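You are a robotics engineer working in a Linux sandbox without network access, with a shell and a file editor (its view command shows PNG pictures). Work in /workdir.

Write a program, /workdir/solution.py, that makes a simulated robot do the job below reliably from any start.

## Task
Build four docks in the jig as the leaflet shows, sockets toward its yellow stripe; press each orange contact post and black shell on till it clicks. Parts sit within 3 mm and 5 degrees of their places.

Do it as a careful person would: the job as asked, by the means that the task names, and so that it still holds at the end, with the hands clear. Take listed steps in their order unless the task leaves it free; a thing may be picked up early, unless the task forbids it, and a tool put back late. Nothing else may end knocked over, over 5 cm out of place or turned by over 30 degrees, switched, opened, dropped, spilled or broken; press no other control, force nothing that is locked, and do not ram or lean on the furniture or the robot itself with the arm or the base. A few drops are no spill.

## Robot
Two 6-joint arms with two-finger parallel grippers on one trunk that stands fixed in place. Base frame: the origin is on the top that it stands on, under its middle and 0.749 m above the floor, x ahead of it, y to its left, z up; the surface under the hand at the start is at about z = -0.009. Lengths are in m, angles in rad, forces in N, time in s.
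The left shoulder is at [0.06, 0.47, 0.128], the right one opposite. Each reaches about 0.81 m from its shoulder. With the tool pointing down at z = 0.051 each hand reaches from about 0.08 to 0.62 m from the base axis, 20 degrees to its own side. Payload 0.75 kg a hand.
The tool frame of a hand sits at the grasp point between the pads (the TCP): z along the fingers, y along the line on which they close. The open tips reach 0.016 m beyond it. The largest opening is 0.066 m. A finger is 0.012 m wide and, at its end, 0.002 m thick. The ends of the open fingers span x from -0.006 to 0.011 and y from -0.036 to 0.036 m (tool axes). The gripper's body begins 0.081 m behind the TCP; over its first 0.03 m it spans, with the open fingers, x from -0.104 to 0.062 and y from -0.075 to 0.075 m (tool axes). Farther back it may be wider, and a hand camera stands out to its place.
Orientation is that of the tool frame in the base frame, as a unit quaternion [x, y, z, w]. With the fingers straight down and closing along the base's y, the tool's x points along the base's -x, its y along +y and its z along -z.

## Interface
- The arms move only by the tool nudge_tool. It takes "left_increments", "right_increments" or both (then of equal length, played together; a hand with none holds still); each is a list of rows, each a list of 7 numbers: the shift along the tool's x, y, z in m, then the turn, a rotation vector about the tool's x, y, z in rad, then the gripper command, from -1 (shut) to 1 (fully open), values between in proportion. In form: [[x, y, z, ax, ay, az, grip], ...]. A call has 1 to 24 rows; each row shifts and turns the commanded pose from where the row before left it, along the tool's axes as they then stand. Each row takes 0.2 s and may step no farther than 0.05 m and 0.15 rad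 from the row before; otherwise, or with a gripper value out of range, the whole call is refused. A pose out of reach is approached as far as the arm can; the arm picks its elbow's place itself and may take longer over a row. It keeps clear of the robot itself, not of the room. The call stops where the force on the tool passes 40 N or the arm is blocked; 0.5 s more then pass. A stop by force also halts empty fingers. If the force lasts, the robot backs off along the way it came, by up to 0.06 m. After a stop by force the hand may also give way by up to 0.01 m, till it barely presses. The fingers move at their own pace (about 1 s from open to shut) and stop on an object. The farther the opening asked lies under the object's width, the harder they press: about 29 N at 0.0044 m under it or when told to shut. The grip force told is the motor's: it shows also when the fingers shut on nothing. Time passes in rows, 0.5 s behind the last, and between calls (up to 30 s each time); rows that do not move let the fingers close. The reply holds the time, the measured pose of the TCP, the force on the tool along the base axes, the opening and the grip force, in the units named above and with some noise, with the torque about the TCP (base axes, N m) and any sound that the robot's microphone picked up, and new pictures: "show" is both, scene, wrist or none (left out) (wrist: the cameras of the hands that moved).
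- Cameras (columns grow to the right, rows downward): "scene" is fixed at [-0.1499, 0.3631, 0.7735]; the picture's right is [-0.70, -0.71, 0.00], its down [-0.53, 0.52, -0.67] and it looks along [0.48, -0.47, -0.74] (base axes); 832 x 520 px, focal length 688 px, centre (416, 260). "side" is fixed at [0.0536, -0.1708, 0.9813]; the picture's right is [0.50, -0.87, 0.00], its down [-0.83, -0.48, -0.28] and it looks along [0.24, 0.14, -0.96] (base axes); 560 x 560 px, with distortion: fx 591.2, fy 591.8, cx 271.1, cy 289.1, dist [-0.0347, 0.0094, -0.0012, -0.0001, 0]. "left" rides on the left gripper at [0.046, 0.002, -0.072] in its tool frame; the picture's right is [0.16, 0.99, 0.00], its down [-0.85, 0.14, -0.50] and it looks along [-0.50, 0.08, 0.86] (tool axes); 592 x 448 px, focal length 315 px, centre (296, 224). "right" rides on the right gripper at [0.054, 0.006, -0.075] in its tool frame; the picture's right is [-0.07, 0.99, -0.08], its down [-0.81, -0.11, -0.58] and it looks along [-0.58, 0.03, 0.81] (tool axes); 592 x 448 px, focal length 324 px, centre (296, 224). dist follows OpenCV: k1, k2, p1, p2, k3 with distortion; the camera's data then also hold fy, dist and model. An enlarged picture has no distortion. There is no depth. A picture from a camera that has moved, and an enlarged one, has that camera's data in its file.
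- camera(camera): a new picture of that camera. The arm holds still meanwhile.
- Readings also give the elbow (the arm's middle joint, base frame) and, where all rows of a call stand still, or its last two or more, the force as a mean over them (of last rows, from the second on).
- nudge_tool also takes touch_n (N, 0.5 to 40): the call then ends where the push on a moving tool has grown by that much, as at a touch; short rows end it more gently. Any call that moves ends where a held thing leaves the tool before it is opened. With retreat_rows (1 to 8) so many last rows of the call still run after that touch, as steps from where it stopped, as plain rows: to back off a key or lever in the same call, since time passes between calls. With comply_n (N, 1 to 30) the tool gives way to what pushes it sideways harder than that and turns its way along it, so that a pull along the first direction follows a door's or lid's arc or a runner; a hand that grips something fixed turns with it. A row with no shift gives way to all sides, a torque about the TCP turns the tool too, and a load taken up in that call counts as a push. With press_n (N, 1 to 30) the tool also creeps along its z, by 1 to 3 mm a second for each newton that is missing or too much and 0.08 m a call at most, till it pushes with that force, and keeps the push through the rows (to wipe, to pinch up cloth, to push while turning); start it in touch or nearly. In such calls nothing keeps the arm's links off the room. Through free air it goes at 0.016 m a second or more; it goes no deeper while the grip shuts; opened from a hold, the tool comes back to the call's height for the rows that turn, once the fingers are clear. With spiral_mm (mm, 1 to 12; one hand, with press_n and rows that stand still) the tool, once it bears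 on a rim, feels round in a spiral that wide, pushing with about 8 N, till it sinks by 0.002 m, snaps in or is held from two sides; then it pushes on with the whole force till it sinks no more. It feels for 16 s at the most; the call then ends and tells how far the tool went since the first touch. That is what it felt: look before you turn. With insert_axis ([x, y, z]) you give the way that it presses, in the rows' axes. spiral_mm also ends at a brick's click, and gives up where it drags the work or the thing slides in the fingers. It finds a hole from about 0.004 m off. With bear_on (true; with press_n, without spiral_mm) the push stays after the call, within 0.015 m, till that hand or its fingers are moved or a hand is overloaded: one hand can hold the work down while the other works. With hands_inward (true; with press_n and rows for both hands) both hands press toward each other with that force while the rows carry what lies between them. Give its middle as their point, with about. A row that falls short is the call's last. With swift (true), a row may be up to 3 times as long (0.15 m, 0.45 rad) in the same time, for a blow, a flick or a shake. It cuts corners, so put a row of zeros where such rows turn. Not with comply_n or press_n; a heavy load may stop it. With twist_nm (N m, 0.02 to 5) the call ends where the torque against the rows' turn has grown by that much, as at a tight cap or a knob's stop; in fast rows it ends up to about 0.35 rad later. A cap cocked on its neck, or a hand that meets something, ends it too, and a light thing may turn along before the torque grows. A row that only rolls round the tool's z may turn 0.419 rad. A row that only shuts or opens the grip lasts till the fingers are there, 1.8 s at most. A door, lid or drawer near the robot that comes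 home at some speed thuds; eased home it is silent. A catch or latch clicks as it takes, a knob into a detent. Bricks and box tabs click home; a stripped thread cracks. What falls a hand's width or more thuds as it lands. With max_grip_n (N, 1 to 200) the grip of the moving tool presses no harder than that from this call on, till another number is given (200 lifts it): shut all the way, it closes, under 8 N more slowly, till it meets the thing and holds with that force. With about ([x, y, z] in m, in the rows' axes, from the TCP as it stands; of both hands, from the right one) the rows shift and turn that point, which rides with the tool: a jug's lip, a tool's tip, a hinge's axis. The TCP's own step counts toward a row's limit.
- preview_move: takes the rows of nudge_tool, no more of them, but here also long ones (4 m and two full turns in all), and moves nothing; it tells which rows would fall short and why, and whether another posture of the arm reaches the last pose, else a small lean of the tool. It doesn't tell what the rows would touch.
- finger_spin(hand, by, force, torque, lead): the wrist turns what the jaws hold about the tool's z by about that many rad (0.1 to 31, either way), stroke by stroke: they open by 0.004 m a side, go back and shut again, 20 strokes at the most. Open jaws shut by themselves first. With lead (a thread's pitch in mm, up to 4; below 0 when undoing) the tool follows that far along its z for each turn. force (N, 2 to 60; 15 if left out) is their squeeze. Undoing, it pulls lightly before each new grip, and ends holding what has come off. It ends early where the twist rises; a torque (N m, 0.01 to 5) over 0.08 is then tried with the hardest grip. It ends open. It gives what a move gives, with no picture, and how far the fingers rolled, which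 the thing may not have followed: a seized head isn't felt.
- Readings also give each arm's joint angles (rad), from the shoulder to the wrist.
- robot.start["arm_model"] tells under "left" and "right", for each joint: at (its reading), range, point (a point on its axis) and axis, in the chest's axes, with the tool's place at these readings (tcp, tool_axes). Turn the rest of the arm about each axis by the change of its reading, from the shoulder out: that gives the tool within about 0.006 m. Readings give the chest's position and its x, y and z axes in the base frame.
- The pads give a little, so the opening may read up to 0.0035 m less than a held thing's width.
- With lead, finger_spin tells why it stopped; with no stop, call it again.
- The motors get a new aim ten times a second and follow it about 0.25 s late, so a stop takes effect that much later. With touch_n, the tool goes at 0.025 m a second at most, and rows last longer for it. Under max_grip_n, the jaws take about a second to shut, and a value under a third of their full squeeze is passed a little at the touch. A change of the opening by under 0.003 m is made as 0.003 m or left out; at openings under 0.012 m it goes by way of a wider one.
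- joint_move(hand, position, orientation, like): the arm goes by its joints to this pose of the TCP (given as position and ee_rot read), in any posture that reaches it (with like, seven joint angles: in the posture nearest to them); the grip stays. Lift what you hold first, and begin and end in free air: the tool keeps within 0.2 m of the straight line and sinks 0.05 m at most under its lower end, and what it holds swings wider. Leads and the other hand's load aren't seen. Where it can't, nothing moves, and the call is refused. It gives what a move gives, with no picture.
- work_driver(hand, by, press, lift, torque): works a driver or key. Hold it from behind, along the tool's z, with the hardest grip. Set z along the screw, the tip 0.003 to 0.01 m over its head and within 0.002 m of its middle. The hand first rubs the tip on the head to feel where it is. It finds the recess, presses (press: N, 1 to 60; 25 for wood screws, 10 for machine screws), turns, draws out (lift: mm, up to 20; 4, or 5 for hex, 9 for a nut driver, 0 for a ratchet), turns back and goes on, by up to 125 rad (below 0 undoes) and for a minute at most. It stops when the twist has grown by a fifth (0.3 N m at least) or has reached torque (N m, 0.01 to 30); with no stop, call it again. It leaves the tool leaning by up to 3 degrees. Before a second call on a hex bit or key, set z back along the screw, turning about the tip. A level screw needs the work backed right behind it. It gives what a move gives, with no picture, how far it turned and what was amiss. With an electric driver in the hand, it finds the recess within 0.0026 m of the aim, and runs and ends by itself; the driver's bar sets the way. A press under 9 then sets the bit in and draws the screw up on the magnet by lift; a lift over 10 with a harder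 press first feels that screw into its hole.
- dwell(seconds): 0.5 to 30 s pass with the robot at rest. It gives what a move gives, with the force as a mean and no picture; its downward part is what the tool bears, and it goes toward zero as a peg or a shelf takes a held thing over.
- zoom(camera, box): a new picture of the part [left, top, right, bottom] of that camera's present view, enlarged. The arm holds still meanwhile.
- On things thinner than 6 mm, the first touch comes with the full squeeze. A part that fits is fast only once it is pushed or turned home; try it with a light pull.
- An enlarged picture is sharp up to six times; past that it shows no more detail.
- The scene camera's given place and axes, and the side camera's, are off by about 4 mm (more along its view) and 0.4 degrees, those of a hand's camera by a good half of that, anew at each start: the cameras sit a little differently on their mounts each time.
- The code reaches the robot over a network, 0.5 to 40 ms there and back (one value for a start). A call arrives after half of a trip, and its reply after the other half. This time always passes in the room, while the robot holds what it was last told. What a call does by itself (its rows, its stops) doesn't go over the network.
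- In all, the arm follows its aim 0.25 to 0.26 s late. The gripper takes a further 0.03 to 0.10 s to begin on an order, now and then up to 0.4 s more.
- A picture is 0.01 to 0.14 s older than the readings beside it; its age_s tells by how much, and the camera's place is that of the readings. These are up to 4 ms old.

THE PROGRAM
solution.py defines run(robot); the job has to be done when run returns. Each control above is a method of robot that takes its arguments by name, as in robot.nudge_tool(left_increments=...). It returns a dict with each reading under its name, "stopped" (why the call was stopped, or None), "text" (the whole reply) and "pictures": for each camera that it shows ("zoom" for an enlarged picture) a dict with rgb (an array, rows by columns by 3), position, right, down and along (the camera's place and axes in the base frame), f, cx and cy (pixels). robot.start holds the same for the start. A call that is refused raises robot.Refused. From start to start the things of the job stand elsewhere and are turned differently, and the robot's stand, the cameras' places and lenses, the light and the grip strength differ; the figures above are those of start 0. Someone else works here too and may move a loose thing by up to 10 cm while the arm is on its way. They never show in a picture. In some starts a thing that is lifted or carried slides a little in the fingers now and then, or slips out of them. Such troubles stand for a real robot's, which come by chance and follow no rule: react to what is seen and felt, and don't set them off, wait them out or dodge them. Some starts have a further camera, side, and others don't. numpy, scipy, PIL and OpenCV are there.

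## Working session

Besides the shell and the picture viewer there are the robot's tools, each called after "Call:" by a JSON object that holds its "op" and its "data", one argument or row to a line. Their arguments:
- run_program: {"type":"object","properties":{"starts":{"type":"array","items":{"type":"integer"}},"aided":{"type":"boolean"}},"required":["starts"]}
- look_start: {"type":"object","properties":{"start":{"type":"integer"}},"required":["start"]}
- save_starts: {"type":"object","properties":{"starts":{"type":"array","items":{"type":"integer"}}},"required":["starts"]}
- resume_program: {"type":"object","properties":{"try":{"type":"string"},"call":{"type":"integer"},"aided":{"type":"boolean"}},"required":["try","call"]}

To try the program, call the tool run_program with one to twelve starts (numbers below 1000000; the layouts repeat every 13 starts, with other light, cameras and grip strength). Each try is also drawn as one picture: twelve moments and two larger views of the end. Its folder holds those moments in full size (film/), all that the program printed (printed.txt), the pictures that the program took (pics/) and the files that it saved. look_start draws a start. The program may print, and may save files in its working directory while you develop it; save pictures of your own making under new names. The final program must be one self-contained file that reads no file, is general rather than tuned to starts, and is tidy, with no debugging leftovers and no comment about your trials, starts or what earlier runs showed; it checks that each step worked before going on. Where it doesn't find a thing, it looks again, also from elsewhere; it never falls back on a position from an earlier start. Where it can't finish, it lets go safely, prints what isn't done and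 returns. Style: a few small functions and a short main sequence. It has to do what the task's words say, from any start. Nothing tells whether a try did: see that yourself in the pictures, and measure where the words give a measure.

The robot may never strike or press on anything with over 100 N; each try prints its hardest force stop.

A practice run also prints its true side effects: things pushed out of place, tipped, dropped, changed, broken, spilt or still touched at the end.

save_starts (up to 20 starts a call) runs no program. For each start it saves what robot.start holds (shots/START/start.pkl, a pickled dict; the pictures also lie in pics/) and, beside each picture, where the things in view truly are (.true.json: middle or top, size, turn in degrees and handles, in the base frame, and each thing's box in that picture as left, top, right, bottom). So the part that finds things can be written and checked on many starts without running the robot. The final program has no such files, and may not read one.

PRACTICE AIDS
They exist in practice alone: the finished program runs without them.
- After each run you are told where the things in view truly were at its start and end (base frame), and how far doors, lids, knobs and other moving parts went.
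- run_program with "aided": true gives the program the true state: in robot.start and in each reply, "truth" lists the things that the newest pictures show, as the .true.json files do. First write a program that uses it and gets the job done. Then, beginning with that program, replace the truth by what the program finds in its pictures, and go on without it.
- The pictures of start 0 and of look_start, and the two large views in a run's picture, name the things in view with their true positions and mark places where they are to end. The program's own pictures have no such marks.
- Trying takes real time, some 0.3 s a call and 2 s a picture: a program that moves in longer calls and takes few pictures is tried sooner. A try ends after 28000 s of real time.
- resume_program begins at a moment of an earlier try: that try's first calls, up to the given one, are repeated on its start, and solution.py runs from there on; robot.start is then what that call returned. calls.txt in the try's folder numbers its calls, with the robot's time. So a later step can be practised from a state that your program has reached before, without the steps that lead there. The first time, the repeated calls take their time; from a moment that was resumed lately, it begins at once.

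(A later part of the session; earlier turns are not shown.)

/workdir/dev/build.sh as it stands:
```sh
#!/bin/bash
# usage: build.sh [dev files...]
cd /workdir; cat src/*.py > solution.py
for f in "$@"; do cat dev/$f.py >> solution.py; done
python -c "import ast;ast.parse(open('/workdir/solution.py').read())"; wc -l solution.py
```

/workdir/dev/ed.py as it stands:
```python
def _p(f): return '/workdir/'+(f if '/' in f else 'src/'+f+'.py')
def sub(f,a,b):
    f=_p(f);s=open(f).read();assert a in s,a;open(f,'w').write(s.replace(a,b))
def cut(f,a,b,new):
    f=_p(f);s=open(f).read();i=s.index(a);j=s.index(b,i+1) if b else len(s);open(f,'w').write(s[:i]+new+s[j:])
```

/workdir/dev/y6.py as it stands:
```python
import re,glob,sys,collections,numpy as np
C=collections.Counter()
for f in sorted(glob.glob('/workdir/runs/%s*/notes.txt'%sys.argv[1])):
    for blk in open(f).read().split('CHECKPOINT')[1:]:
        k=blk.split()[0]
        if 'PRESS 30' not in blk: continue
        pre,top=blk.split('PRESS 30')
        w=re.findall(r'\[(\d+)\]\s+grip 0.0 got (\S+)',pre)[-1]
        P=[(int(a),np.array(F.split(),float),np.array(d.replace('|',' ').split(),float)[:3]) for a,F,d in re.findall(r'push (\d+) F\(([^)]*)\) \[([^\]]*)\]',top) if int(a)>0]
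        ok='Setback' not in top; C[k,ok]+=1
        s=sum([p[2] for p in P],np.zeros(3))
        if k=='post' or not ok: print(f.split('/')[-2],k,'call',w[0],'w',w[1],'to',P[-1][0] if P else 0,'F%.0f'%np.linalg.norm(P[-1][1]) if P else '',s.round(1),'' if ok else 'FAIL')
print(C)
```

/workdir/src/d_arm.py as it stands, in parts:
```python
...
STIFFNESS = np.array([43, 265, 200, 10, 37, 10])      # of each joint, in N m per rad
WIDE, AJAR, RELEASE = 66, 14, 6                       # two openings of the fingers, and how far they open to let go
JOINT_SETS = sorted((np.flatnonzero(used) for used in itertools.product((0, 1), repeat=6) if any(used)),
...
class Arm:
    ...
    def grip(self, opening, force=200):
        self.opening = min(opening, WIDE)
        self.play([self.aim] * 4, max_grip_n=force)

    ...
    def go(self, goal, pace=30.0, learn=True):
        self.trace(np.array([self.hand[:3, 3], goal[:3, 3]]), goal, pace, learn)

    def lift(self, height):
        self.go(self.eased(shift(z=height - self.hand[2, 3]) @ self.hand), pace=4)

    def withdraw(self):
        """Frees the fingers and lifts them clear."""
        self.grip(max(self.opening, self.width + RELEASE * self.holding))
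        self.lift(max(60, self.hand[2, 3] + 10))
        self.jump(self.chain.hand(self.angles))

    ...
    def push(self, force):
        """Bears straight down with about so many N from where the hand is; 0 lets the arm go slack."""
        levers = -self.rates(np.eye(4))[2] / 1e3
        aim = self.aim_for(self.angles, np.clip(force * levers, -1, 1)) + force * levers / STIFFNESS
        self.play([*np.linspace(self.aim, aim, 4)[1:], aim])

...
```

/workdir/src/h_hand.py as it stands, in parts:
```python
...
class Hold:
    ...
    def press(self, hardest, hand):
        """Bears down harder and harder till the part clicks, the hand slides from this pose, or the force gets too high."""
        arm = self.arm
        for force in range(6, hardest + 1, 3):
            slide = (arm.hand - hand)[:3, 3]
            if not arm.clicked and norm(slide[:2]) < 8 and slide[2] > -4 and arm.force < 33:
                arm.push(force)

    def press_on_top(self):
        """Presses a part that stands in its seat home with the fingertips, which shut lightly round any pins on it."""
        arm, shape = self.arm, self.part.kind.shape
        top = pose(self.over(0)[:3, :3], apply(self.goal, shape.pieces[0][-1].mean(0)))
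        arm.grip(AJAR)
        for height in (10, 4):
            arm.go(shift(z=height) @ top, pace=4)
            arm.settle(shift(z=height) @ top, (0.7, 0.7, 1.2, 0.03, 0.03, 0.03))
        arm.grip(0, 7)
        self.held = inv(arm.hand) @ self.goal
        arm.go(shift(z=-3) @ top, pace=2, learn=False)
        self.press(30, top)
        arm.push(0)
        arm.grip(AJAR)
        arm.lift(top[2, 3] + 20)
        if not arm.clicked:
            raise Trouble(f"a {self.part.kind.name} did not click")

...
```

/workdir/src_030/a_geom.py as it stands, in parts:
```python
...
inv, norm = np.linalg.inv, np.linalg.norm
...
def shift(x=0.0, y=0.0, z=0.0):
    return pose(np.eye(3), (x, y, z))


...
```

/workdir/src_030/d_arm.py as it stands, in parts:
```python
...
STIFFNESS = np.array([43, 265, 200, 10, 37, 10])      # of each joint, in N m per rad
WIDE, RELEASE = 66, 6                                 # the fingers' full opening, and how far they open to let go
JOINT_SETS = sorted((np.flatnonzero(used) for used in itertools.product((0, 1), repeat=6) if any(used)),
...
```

```bash
cd /workdir/dev; grep -E "grip|push|PRESS" ../runs/036_start108/notes.txt | tail -14 | cut -c1-110; cat > e.py <<'E'
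from ed import *
sub('h_hand','''        self.held = inv(arm.hand) @ self.goal
        arm.go(shift(z=-3) @ top, pace=2, learn=False)
        self.press(30, top)
        arm.push(0)
        arm.grip(AJAR)
        arm.lift(top[2, 3] + 20)
''','''        try:
            arm.go(shift(z=-2) @ top, pace=2, learn=False)
            self.press(30, top)
            arm.push(0)
        finally:
            arm.withdraw()
''')
sub('h_hand','arm.grip(AJAR)','arm.grip(14)')
sub('d_arm',"WIDE, AJAR, RELEASE = 66, 14, 6                       # two openings of the fingers, and how far they open to let go",
"WIDE, RELEASE = 66, 6                                 # the fingers' full opening, and how far they open to let go")
E
python e.py; ./build.sh rec mr3; diff -r ../src_030 ../src
```

```text
[16]   grip 0.0 got 12.1 (191.1 0.8 -0.7 | -0.1 0.5 90.1)
[47]   PRESS 21 (-33.8 -9.7 23.3 | 0.2 -0.6 89.7)
[48]   push 6 F(4 9 13) [0.03 -0.08 -0.21|0.0 0.3 0.0] 
[49]   push 0 F(1 1 2) [0.22 0.21 0.09|0.1 -0.1 -0.1] 
[50]   grip 19.2 got 19.1 (-33.2 -11.0 23.0 | 0.4 -0.4 89.5)
[52]   grip 14.0 got 14.3 (-31.7 -11.5 61.0 | 0.1 -0.3 89.4)
[60]   grip 0.0 got 6.4 (-33.4 -9.3 37.3 | -0.2 -0.5 90.9)
[61]   PRESS 30 (-34.1 -9.8 33.8 | 0.1 -0.3 90.7)
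[62]   push 6 F(-0 1 13) [0.29 -0.11 -0.02|-0.0 -0.1 0.0] 
[63]   push 9 F(2 4 16) [0.92 0.03 -0.73|0.2 -0.2 0.1] 
[64]   push 12 F(0 6 20) [0.67 -0.34 -0.76|-0.0 -0.2 0.0] 
[65]   push 15 F(3 8 22) [0.05 0.12 -0.82|0.0 -0.1 -0.0] snap
[66]   push 0 F(0 -1 4) [-0.06 0.27 0.44|0.0 0.1 -0.0] 
[67]   grip 14.0 got 14.3 (-33.4 -9.4 34.9 | 0.1 -0.3 90.7)
1790 solution.py
diff -r ../src_030/g_plan.py ../src/g_plan.py
147,148c147,148
< def plan(bench, parts, nest):
<     """The next move that brings one of these parts toward a nest."""
---
> def best_move(bench, parts, nest):
>     """The first move of the cheapest way to bring one of these parts to a nest, or None."""
157,158d156
<     if not best:
<         raise Trouble(f"no {parts[0].kind.name} can be brought to nest {nest + 1}")
159a158,165
> 
> 
> def plan(bench, parts, nest):
>     """The next move that brings one of these parts toward a nest; those that lie on the jig go first."""
>     for on_jig in (True, False):
>         if move := best_move(bench, [part for part in parts if (bench.floor(part.middle) == 0) == on_jig], nest):
>             return move
>     raise Trouble(f"no {parts[0].kind.name} can be brought to nest {nest + 1}")
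diff -r ../src_030/h_hand.py ../src/h_hand.py
175,177c175,177
<     def press(self, hardest):
<         """Bears down harder and harder till the part clicks, the fingers slide, or the force is more than a click needs."""
<         arm, height = self.arm, self.arm.hand[2, 3]
---
>     def press(self, hardest, hand):
>         """Bears down harder and harder till the part clicks, the hand slides from this pose, or the force gets too high."""
>         arm = self.arm
179c179,180
<             if not arm.clicked and arm.hand[2, 3] > height - 4 and arm.force < 33:
---
>             slide = (arm.hand - hand)[:3, 3]
>             if not arm.clicked and norm(slide[:2]) < 8 and slide[2] > -4 and arm.force < 33:
183c184
<         """Presses a part that stands in its seat home with the shut fingers."""
---
>         """Presses a part that stands in its seat home with the fingertips, which shut lightly round any pins on it."""
186,192c187,197
<         arm.grip(0)
<         arm.go(shift(z=9) @ top, pace=4)
<         arm.settle(shift(z=9) @ top, (0.5, 0.5, 2, 0.03, 0.03, 0.03))
<         arm.go(shift(z=-3) @ top, pace=2, learn=False)
<         self.press(30)
<         arm.push(0)
<         arm.lift(top[2, 3] + 20)
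---
>         arm.grip(14)
>         for height in (10, 4):
>             arm.go(shift(z=height) @ top, pace=4)
>             arm.settle(shift(z=height) @ top, (0.7, 0.7, 1.2, 0.03, 0.03, 0.03))
>         arm.grip(0, 7)
>         try:
>             arm.go(shift(z=-2) @ top, pace=2, learn=False)
>             self.press(30, top)
>             arm.push(0)
>         finally:
>             arm.withdraw()
218c223
<             self.press(21)
---
>             self.press(21, arm.hand)
265c270
<         move = plan(bench, [part for part in parts if bench.floor(part.middle) == 0] or parts, nest)
---
>         move = plan(bench, parts, nest)
```

Call:
{"op": "run_program", "data": {
  "starts": [108,114,209,116,101,26]
}}

```text
start 108: the program ran to its end; ended at 2334 s after 1087 calls; force stops 0; side effects: none; picture: runs/037_start108/film.png
truly, at the start (base frame, m): base plate middle [0.266, 0.182, 0.009], turned 6.0 degrees; circuit board middle [0.376, 0.04, 0.012], turned -105.0 degrees; ring weight middle [0.323, 0.104, 0.007], turned -105.0 degrees; base plate middle [0.285, 0.254, 0.009], turned -117.0 degrees; circuit board middle [0.359, -0.026, 0.012], turned -105.0 degrees; ring weight middle [0.328, 0.07, 0.004], turned -77.0 degrees; base plate middle [0.364, 0.136, 0.009], turned -107.0 degrees; circuit board middle [0.342, -0.092, 0.012], turned -105.0 degrees; ring weight middle [0.301, 0.02, 0.007], turned -105.0 degrees; base plate middle [0.374, 0.227, 0.009], turned -130.0 degrees; circuit board middle [0.325, -0.158, 0.012], turned -105.0 degrees; ring weight middle [0.291, -0.022, 0.007], turned -105.0 degrees; contact post middle [0.284, -0.054, 0.016], turned -88.0 degrees; dock shell middle [0.153, -0.242, 0.02],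 turned 58.0 degrees; contact post middle [0.272, -0.095, 0.016], turned 67.0 degrees; dock shell middle [0.113, -0.31, 0.02], turned 158.0 degrees
truly, at the end (base frame, m): base plate middle [0.21, 0.013, 0.023], turned -105.0 degrees; circuit board middle [0.228, 0.081, 0.023], turned -103.0 degrees; ring weight middle [0.22, 0.011, 0.024], turned -163.0 degrees; base plate middle [0.228, 0.081, 0.023], turned -105.0 degrees; circuit board middle [0.195, -0.054, 0.023], turned -105.0 degrees; ring weight middle [0.238, 0.079, 0.024], turned -117.0 degrees; base plate middle [0.176, -0.123, 0.023], turned -104.0 degrees; circuit board middle [0.21, 0.013, 0.023], turned -104.0 degrees; ring weight middle [0.204, -0.057, 0.024], turned -103.0 degrees; base plate middle [0.193, -0.054, 0.023], turned -105.0 degrees; circuit board middle [0.177, -0.123, 0.023], turned -104.0 degrees; ring weight middle [0.187, -0.125, 0.024], turned -35.0 degrees; contact post middle [0.219, 0.083, 0.038], turned -103.0 degrees; dock shell middle [0.228, 0.081, 0.037], turned -105.0 degrees; contact post middle [0.186, -0.052, 0.038], turned 75.0 degrees; dock shell middle [0.21, 0.013, 0.037], turned -105.0 degrees
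Dock 1 is done.
Dock 2 is done.
Dock 3 is done.
Dock 4 is done.
calls 1087 real 2985 in robot 2600 cpu 320 MB [239, 239]

start 114: the program ran to its end; ended at 3189 s after 1418 calls; force stops 0; side effects: none; picture: runs/037_start114/film.png
truly, at the start (base frame, m): base plate middle [0.226, 0.179, 0.01], turned -29.0 degrees; circuit board middle [0.374, 0.11, 0.012], turned 119.0 degrees; ring weight middle [0.335, 0.148, 0.005], turned 173.0 degrees; base plate middle [0.253, 0.27, 0.01], turned -72.0 degrees; circuit board middle [0.393, 0.042, 0.012], turned -72.0 degrees; ring weight middle [0.305, 0.116, 0.005], turned -95.0 degrees; base plate middle [0.306, 0.207, 0.01], turned 127.0 degrees; circuit board middle [0.403, -0.025, 0.012], turned -81.0 degrees; ring weight middle [0.323, 0.061, 0.008], turned -81.0 degrees; base plate middle [0.36, 0.313, 0.012], turned 120.0 degrees; circuit board middle [0.413, -0.091, 0.012], turned -81.0 degrees; ring weight middle [0.34, 0.034, 0.005], turned 109.0 degrees; contact post middle [0.342, -0.207, 0.005], turned -128.0 degrees; dock shell middle [0.275, -0.209, 0.021], turned -31.0 degrees; contact post middle [0.327, -0.002, 0.005], turned -137.0 degrees; dock shell middle [0.29, -0.299, 0.021], turned 103.0 degrees
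truly, at the end (base frame, m): base plate middle [0.232, 0.087, 0.023], turned -81.0 degrees; circuit board middle [0.233, 0.087, 0.024], turned -79.0 degrees; ring weight middle [0.242, 0.089, 0.024], turned 163.0 degrees; base plate middle [0.264, -0.117, 0.023], turned -81.0 degrees; circuit board middle [0.243, 0.018, 0.024], turned -81.0 degrees; ring weight middle [0.264, -0.047, 0.024], turned -56.0 degrees; base plate middle [0.254, -0.049, 0.023], turned -81.0 degrees; circuit board middle [0.265, -0.116, 0.024], turned -81.0 degrees; ring weight middle [0.253, 0.02, 0.024], turned -74.0 degrees; base plate middle [0.243, 0.019, 0.023], turned -81.0 degrees; circuit board middle [0.255, -0.049, 0.024], turned -81.0 degrees; ring weight middle [0.274, -0.115, 0.024], turned -161.0 degrees; contact post middle [0.255, -0.118, 0.038], turned -81.0 degrees; dock shell middle [0.243, 0.019, 0.037], turned -82.0 degrees; contact post middle [0.234, 0.017, 0.038], turned -81.0 degrees; dock shell middle [0.232, 0.087, 0.037], turned -81.0 degrees
Setback: a ring is not where it was.
Dock 1 is done.
Dock 2 is done.
Dock 3 is done.
Dock 4 is done.
calls 1418 real 4098 in robot 3437 cpu 571 MB [276, 245]

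start 209: the program ran to its end; ended at 2911 s after 1352 calls; force stops 0; side effects: none; picture: runs/037_start209/film.png
truly, at the start (base frame, m): base plate middle [0.248, 0.194, 0.013], turned -99.0 degrees; circuit board middle [0.399, 0.103, 0.015], turned -87.0 degrees; ring weight middle [0.33, 0.149, 0.011], turned -87.0 degrees; base plate middle [0.253, 0.291, 0.013], turned 132.0 degrees; circuit board middle [0.403, 0.035, 0.015], turned -87.0 degrees; ring weight middle [0.332, 0.105, 0.011], turned -87.0 degrees; base plate middle [0.366, 0.195, 0.013], turned -152.0 degrees; circuit board middle [0.401, -0.031, 0.015], turned -122.0 degrees; ring weight middle [0.348, 0.049, 0.007], turned -50.0 degrees; base plate middle [0.395, 0.271, 0.013], turned 147.0 degrees; circuit board middle [0.41, -0.101, 0.015], turned -87.0 degrees; ring weight middle [0.337, 0.019, 0.011], turned -87.0 degrees; contact post middle [0.324, -0.011, 0.008], turned -97.0 degrees; dock shell middle [0.266, -0.223, 0.024], turned 81.0 degrees; contact post middle [0.354, -0.059, 0.02], turned 86.0 degrees; dock shell middle [0.276, -0.308, 0.024], turned -113.0 degrees
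truly, at the end (base frame, m): base plate middle [0.247, 0.098, 0.026], turned -87.0 degrees; circuit board middle [0.248, 0.097, 0.027], turned -87.0 degrees; ring weight middle [0.26, 0.029, 0.027], turned -82.0 degrees; base plate middle [0.253, -0.041, 0.026], turned -87.0 degrees; circuit board middle [0.25, 0.028, 0.027], turned -85.0 degrees; ring weight middle [0.257, 0.098, 0.027], turned -88.0 degrees; base plate middle [0.257, -0.111, 0.026], turned -87.0 degrees; circuit board middle [0.254, -0.042, 0.027], turned -87.0 degrees; ring weight middle [0.264, -0.04, 0.027], turned -21.0 degrees; base plate middle [0.25, 0.028, 0.026], turned -87.0 degrees; circuit board middle [0.258, -0.111, 0.027], turned -88.0 degrees; ring weight middle [0.268, -0.11, 0.027], turned -64.0 degrees; contact post middle [0.241, 0.027, 0.041], turned -85.0 degrees; dock shell middle [0.253, -0.041, 0.04], turned -87.0 degrees; contact post middle [0.239, 0.097, 0.041], turned 93.0 degrees; dock shell middle [0.25, 0.028, 0.04], turned -87.0 degrees
Setback: a post did not click.
Dock 1 is done.
Dock 2 is done.
Dock 3 is done.
Dock 4 is done.
calls 1352 real 3717 in robot 3249 cpu 407 MB [277, 277]

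start 116: the program ran to its end; ended at 2812 s after 1296 calls; force stops 0; side effects: none; picture: runs/037_start116/film.png
truly, at the start (base frame, m): base plate middle [0.186, 0.202, 0.015], turned 104.0 degrees; circuit board middle [0.366, 0.128, 0.018], turned -77.0 degrees; ring weight middle [0.286, 0.163, 0.013], turned -77.0 degrees; base plate middle [0.185, 0.285, 0.015], turned -119.0 degrees; circuit board middle [0.381, 0.059, 0.018], turned -77.0 degrees; ring weight middle [0.302, 0.134, 0.009], turned 129.0 degrees; base plate middle [0.316, 0.229, 0.015], turned -100.0 degrees; circuit board middle [0.397, -0.011, 0.018], turned -77.0 degrees; ring weight middle [0.315, 0.087, 0.009], turned -109.0 degrees; base plate middle [0.32, 0.332, 0.015], turned 33.0 degrees; circuit board middle [0.412, -0.08, 0.018], turned -77.0 degrees; ring weight middle [0.316, 0.03, 0.013], turned -77.0 degrees; contact post middle [0.312, -0.03, 0.01], turned -165.0 degrees; dock shell middle [0.281, -0.224, 0.027], turned -61.0 degrees; contact post middle [0.389, -0.147, 0.01], turned -29.0 degrees; dock shell middle [0.285, -0.31, 0.027], turned 96.0 degrees
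truly, at the end (base frame, m): base plate middle [0.241, -0.047, 0.029], turned -77.0 degrees; circuit board middle [0.225, 0.025, 0.03], turned -77.0 degrees; ring weight middle [0.234, 0.027, 0.03], turned -76.0 degrees; base plate middle [0.256, -0.119, 0.029], turned -77.0 degrees; circuit board middle [0.208, 0.096, 0.03], turned -77.0 degrees; ring weight middle [0.219, 0.099, 0.03], turned 69.0 degrees; base plate middle [0.208, 0.096, 0.029], turned -77.0 degrees; circuit board middle [0.241, -0.047, 0.03], turned -77.0 degrees; ring weight middle [0.251, -0.045, 0.03], turned -166.0 degrees; base plate middle [0.224, 0.025, 0.029], turned -77.0 degrees; circuit board middle [0.257, -0.119, 0.03], turned -78.0 degrees; ring weight middle [0.266, -0.117, 0.03], turned -54.0 degrees; contact post middle [0.215, 0.022, 0.045], turned -78.0 degrees; dock shell middle [0.256, -0.119, 0.044], turned -77.0 degrees; dock shell middle [0.208, 0.096, 0.044], turned -78.0 degrees; contact post middle [0.199, 0.094, 0.045], turned 102.0 degrees
Setback: a board was not gripped.
Dock 1 is done.
Dock 2 is done.
Dock 3 is done.
Dock 4 is done.
calls 1296 real 3526 in robot 3075 cpu 385 MB [259, 228]

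start 101: the program ran to its end; ended at 3184 s after 1458 calls; force stops 0; side effects: none; picture: runs/037_start101/film.png
truly, at the start (base frame, m): base plate middle [0.226, 0.179, 0.01], turned -29.0 degrees; circuit board middle [0.374, 0.11, 0.012], turned 119.0 degrees; ring weight middle [0.335, 0.148, 0.005], turned 173.0 degrees; base plate middle [0.253, 0.27, 0.01], turned -72.0 degrees; circuit board middle [0.393, 0.042, 0.012], turned -72.0 degrees; ring weight middle [0.305, 0.116, 0.005], turned -95.0 degrees; base plate middle [0.306, 0.207, 0.01], turned 127.0 degrees; circuit board middle [0.403, -0.025, 0.012], turned -81.0 degrees; ring weight middle [0.323, 0.061, 0.008], turned -81.0 degrees; base plate middle [0.36, 0.313, 0.012], turned 120.0 degrees; circuit board middle [0.413, -0.091, 0.012], turned -81.0 degrees; ring weight middle [0.34, 0.034, 0.005], turned 109.0 degrees; contact post middle [0.342, -0.207, 0.005], turned -128.0 degrees; dock shell middle [0.275, -0.209, 0.021], turned -31.0 degrees; contact post middle [0.327, -0.002, 0.005], turned -137.0 degrees; dock shell middle [0.29, -0.299, 0.021], turned 103.0 degrees
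truly, at the end (base frame, m): base plate middle [0.233, 0.088, 0.023], turned -81.0 degrees; circuit board middle [0.233, 0.088, 0.024], turned -79.0 degrees; ring weight middle [0.243, 0.09, 0.024], turned 179.0 degrees; base plate middle [0.265, -0.116, 0.023], turned -81.0 degrees; circuit board middle [0.243, 0.02, 0.024], turned -81.0 degrees; ring weight middle [0.253, 0.021, 0.024], turned -31.0 degrees; base plate middle [0.254, -0.049, 0.023], turned -82.0 degrees; circuit board middle [0.255, -0.048, 0.024], turned -82.0 degrees; ring weight middle [0.264, -0.047, 0.024], turned -21.0 degrees; base plate middle [0.243, 0.019, 0.023], turned -81.0 degrees; circuit board middle [0.265, -0.116, 0.024], turned -80.0 degrees; ring weight middle [0.275, -0.115, 0.024], turned -163.0 degrees; contact post middle [0.256, -0.118, 0.038], turned 100.0 degrees; dock shell middle [0.243, 0.019, 0.037], turned -82.0 degrees; contact post middle [0.234, 0.018, 0.038], turned -81.0 degrees; dock shell middle [0.265, -0.116, 0.037], turned -81.0 degrees
Setback: a shell is not where it was.
Setback: the left arm stopped: stopped in row 7 (left hand): the held thing left the tool; the commanded pose is now the measured one.
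Dock 1 is done.
Dock 2 is done.
Dock 3 is done.
Dock 4 is done.
calls 1458 real 4077 in robot 3459 cpu 539 MB [268, 237]

start 26: the program ran to its end; ended at 2796 s after 1240 calls; force stops 0; side effects: none; picture: runs/037_start26/film.png
truly, at the start (base frame, m): base plate middle [0.25, 0.165, 0.006], turned -108.0 degrees; circuit board middle [0.41, 0.063, 0.008], turned -83.0 degrees; ring weight middle [0.33, 0.122, 0.0], turned -154.0 degrees; base plate middle [0.276, 0.243, 0.006], turned -29.0 degrees; circuit board middle [0.418, -0.005, 0.008], turned -83.0 degrees; ring weight middle [0.342, 0.061, 0.004], turned -83.0 degrees; base plate middle [0.354, 0.167, 0.006], turned -109.0 degrees; circuit board middle [0.426, -0.073, 0.008], turned -83.0 degrees; ring weight middle [0.333, 0.029, 0.0], turned -47.0 degrees; base plate middle [0.369, 0.239, 0.006], turned -66.0 degrees; circuit board middle [0.435, -0.141, 0.008], turned -83.0 degrees; ring weight middle [0.355, -0.009, 0.0], turned -35.0 degrees; contact post middle [0.354, -0.09, 0.013], turned 96.0 degrees; dock shell middle [0.315, -0.267, 0.017], turned -49.0 degrees; contact post middle [0.38, -0.126, 0.001], turned 176.0 degrees; dock shell middle [0.302, -0.343, 0.017], turned 90.0 degrees
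truly, at the end (base frame, m): base plate middle [0.257, 0.047, 0.019], turned -83.0 degrees; circuit board middle [0.267, -0.022, 0.02], turned -81.0 degrees; ring weight middle [0.268, 0.048, 0.02], turned -126.0 degrees; base plate middle [0.283, -0.162, 0.019], turned -83.0 degrees; circuit board middle [0.275, -0.092, 0.02], turned -81.0 degrees; ring weight middle [0.276, -0.021, 0.02], turned -83.0 degrees; base plate middle [0.274, -0.093, 0.019], turned -83.0 degrees; circuit board middle [0.283, -0.162, 0.02], turned -83.0 degrees; ring weight middle [0.285, -0.091, 0.02], turned -14.0 degrees; base plate middle [0.266, -0.023, 0.019], turned -83.0 degrees; circuit board middle [0.258, 0.047, 0.02], turned -83.0 degrees; ring weight middle [0.293, -0.161, 0.02], turned 57.0 degrees; contact post middle [0.249, 0.045, 0.035], turned 97.0 degrees; dock shell middle [0.266, -0.023, 0.034], turned -83.0 degrees; contact post middle [0.258, -0.024, 0.035], turned 100.0 degrees; dock shell middle [0.257, 0.047, 0.034], turned -83.0 degrees
Setback: the right arm stopped: stopped in row 13 (right hand): the held thing left the tool; the commanded pose is now the measured one.
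Dock 1 is done.
Dock 2 is done.
Dock 3 is done.
Dock 4 is done.
calls 1240 real 3527 in robot 2968 cpu 488 MB [246, 215]
```

```bash
cd /workdir/dev; python y6.py 037; for s in 209 101 26; do echo == $s; grep -v identify ../runs/037_start$s/notes.txt | cut -c1-150 | grep -B11 -E "did not click|left the tool" ; done
```

```text
037_start101 post call 308 w 6.4 to 15 F18 [ 2.9 -0.4 -3.7] 
037_start101 post call 709 w 6.4 to 15 F22 [ 2.3 -1.  -2.7] 
037_start101 post call 1029 w 6.4 to 6 F14 [ 0.3 -0.1 -1.3] 
037_start101 post call 1355 w 6.4 to 12 F19 [ 2.  -0.6 -1.6] 
037_start108 post call 261 w 6.4 to 15 F23 [-1.7 -1.4 -1.9] 
037_start108 post call 990 w 6.4 to 15 F19 [ 3.6  0.4 -2.5] 
037_start114 post call 351 w 7.0 to 12 F14 [ 1.4 -0.4 -1.8] 
037_start114 post call 705 w 6.2 to 12 F17 [ 1.3 -1.  -1.5] 
037_start114 post call 1036 w 6.2 to 6 F9 [ 1.2 -0.3 -1.3] 
037_start116 post call 271 w 7.6 to 27 F34 [ 4.  -4.6 -2.4] 
037_start116 post call 541 w 6.8 to 12 F14 [ 1.8 -0.9 -1.4] 
037_start116 post call 901 w 6.8 to 15 F18 [ 3.2 -1.6 -1.9] 
037_start116 post call 1197 w 6.8 to 15 F22 [ 1.6 -0.2 -1.9] 
037_start209 post call 313 w 7.0 to 21 F37 [-1.1 -7.  -1.6] FAIL
037_start209 post call 371 w 6.5 to 15 F23 [-3.8 -1.3 -2. ] 
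037_start209 post call 642 w 6.5 to 24 F35 [ 3.3  0.3 -3.2] 
037_start26 post call 289 w 6.3 to 21 F30 [ 2.7 -0.5 -2.6] 
Counter({('shell', True): 24, ('post', True): 16, ('post', False): 1})
== 209
[309]   grip 14.0 got 14.3 (-104.5 -9.4 58.2 | -1.3 -16.1 89.1)
[313]   grip 0.0 got 7.0 (-105.7 -9.0 36.2 | -0.3 -16.1 90.2)
[314]   PRESS 30 (-105.3 -8.3 33.7 | -0.3 -16.2 89.9)
[315]   push 6 F(0 -0 16) [0.14 -2.91 -0.78|-0.7 -0.2 0.4] 
[316]   push 9 F(5 -5 21) [-0.56 -2.02 -0.82|-0.6 -0.0 0.4] 
[317]   push 12 F(6 -4 26) [-0.37 -0.25 -0.20|-0.7 -0.3 0.5] 
[318]   push 15 F(7 -5 28) [-0.13 -1.21 0.38|-1.1 -0.5 1.1] 
[319]   push 18 F(9 -7 31) [-0.19 -0.27 -0.12|-1.1 -0.5 0.9] 
[320]   push 21 F(12 -9 34) [0.02 -0.39 -0.11|-1.2 -0.6 1.1] 
[321]   push 0 F(-0 -1 6) [0.20 0.08 0.41|0.0 -0.1 -0.0] 
[322]   grip 13.0 got 12.7 (-105.6 -14.9 35.0 | -2.9 -10.9 94.8)
[324] PRINT Setback: a post did not click.
== 101
[1178]   inspect [0.79 0.11 -0.74|-0.2 -0.5 -0.0]
[1178] CHECKPOINT ring nest 1 [4, 4, 4, 4, 4]
[1178] PLAN ring 1 5.41 left (-120.5 75.7 -13.5 | 0.0 0.0 -0.2) grip (0.0 0.0 3.0 | 0.0 0.0 60.0) to (-34.6 10.4 6.6 | 0.0 0.0 30.0) spare 9 cpu 4.3 l
[1183] PLAN ring 1 5.35 left (-120.9 76.1 -13.3 | 0.0 -0.0 0.6) grip (0.0 0.0 3.0 | 0.0 0.0 60.0) to (-34.6 10.4 6.6 | 0.0 0.0 30.0) spare 14 cpu 4.2 
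[1186]   grip 31.9 got 31.9 (-120.6 76.6 16.0 | 0.1 -0.2 60.5)
[1187]   track ring (-121.5 76.1 -13.4 | 0.0 -0.0 1.8) 0.99 moved [-0.54 0.04 -0.08|0.1 -0.0 1.3]
[1189]   track ring (-121.5 75.9 -13.4 | 0.1 -0.0 1.3) 0.99 moved [-0.06 -0.20 -0.03|0.0 0.0 -0.6]
[1192]   push 0 F(1 -2 -0) [-0.48 0.31 -0.13|0.2 0.1 -0.3] 
[1193]   grip 0.0 got 16.5 (-121.8 76.5 -10.7 | 0.4 -0.1 60.8)
[1194]   grip 0.0 got 15.6 (-121.7 76.4 -10.6 | 0.4 -0.1 60.7)
[1196]   held ring (-122.4 76.6 -0.0 | 1.0 -0.6 1.3) 0.90 moved [-0.13 0.11 -0.08|0.9 -0.3 0.0]
[1197] PRINT Setback: the left arm stopped: stopped in row 7 (left hand): the held thing left the tool; the commanded pose is now the measured one.
== 26
[749]   inspect [0.09 -0.19 -0.04|0.4 0.3 -0.8]
[749] CHECKPOINT post nest 2 [4, 4, 4, 4, 4]
[749] PLAN post 2 18.99 right (100.5 67.7 -6.1 | 90.0 -0.0 89.2) grip (-0.0 -1.0 16.1 | -90.0 0.0 0.0) to (60.5 -84.6 -15.5 | 90.0 -0.0 -0.8) spare 14
[754] PLAN post 2 18.99 right (101.1 68.2 -7.9 | 90.0 -0.0 89.1) grip (-0.0 -1.0 16.1 | -90.0 0.0 0.0) to (60.6 -84.6 -15.5 | 90.0 -0.0 -0.9) spare 14
[757]   grip 45.2 got 44.8 (117.0 68.2 17.1 | -0.3 0.2 89.3)
[758]   track post (101.4 68.3 -8.3 | 89.9 -0.2 89.0) 0.98 moved [0.27 0.06 -0.42|0.2 -0.1 -0.0]
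[760]   track post (101.5 68.6 -8.4 | 89.9 -0.3 89.0) 0.99 moved [0.14 0.29 -0.14|0.2 -0.1 -0.1]
[762]   push 0 F(-1 -1 1) [0.17 0.23 -0.18|0.1 -0.1 0.0] 
[763]   grip 0.0 got 31.8 (117.5 69.1 -9.1 | -0.2 -0.4 88.8)
[764]   grip 0.0 got 31.1 (117.9 69.5 -9.1 | -0.3 -0.5 88.8)
[766]   held post (101.5 68.6 4.0 | 90.0 -1.8 88.6) 0.88 moved [0.20 0.14 -0.44|1.4 -0.1 -0.4]
[770] PRINT Setback: the right arm stopped: stopped in row 13 (right hand): the held thing left the tool; the commanded pose is now the measured one.
```

```bash
cd /workdir/dev; ./build.sh; cd ..; cp -r src src_038; md5sum solution.py; grep -n -E "open\(|pickle|truth|DEV|note\(|import " solution.py; awk 'length>130' solution.py | wc -l; head -30 solution.py; python -m pyflakes solution.py 2>&1 | head
```

```text
1627 solution.py
9259cba74315582e637cc5eeece88170  solution.py
6:import contextlib
7:import functools
8:import itertools
9:from dataclasses import dataclass, replace
11:import cv2
12:import numpy as np
13:from scipy.optimize import least_squares
14:from scipy.spatial import ConvexHull
15:from scipy.spatial.transform import Rotation
0
"""Builds four docks in the jig: plate, board, ring, post and shell, as on the leaflet.

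Wire models of the parts are fitted to the edges in the hand cameras' pictures, and the
hands are steered by what they see. Lengths are in mm and angles in rad.
"""
import contextlib
import functools
import itertools
from dataclasses import dataclass, replace

import cv2
import numpy as np
from scipy.optimize import least_squares
from scipy.spatial import ConvexHull
from scipy.spatial.transform import Rotation

DEG = np.pi / 180
inv, norm = np.linalg.inv, np.linalg.norm

NESTS = (-105, -35, 35, 105)   # along the jig, from its middle
TRAY, TABLE = -13.7, -19.7     # heights from the jig's top
WALL = 578                     # how far along the jig an elbow may go, for the wall at the table's end


# ---------------------------------------------------------------- poses

def pose(rot, place=(0, 0, 0)):
    out = np.eye(4)
    out[:3, :3], out[:3, 3] = rot, place
    return out
python3.13: No module named pyflakes
```

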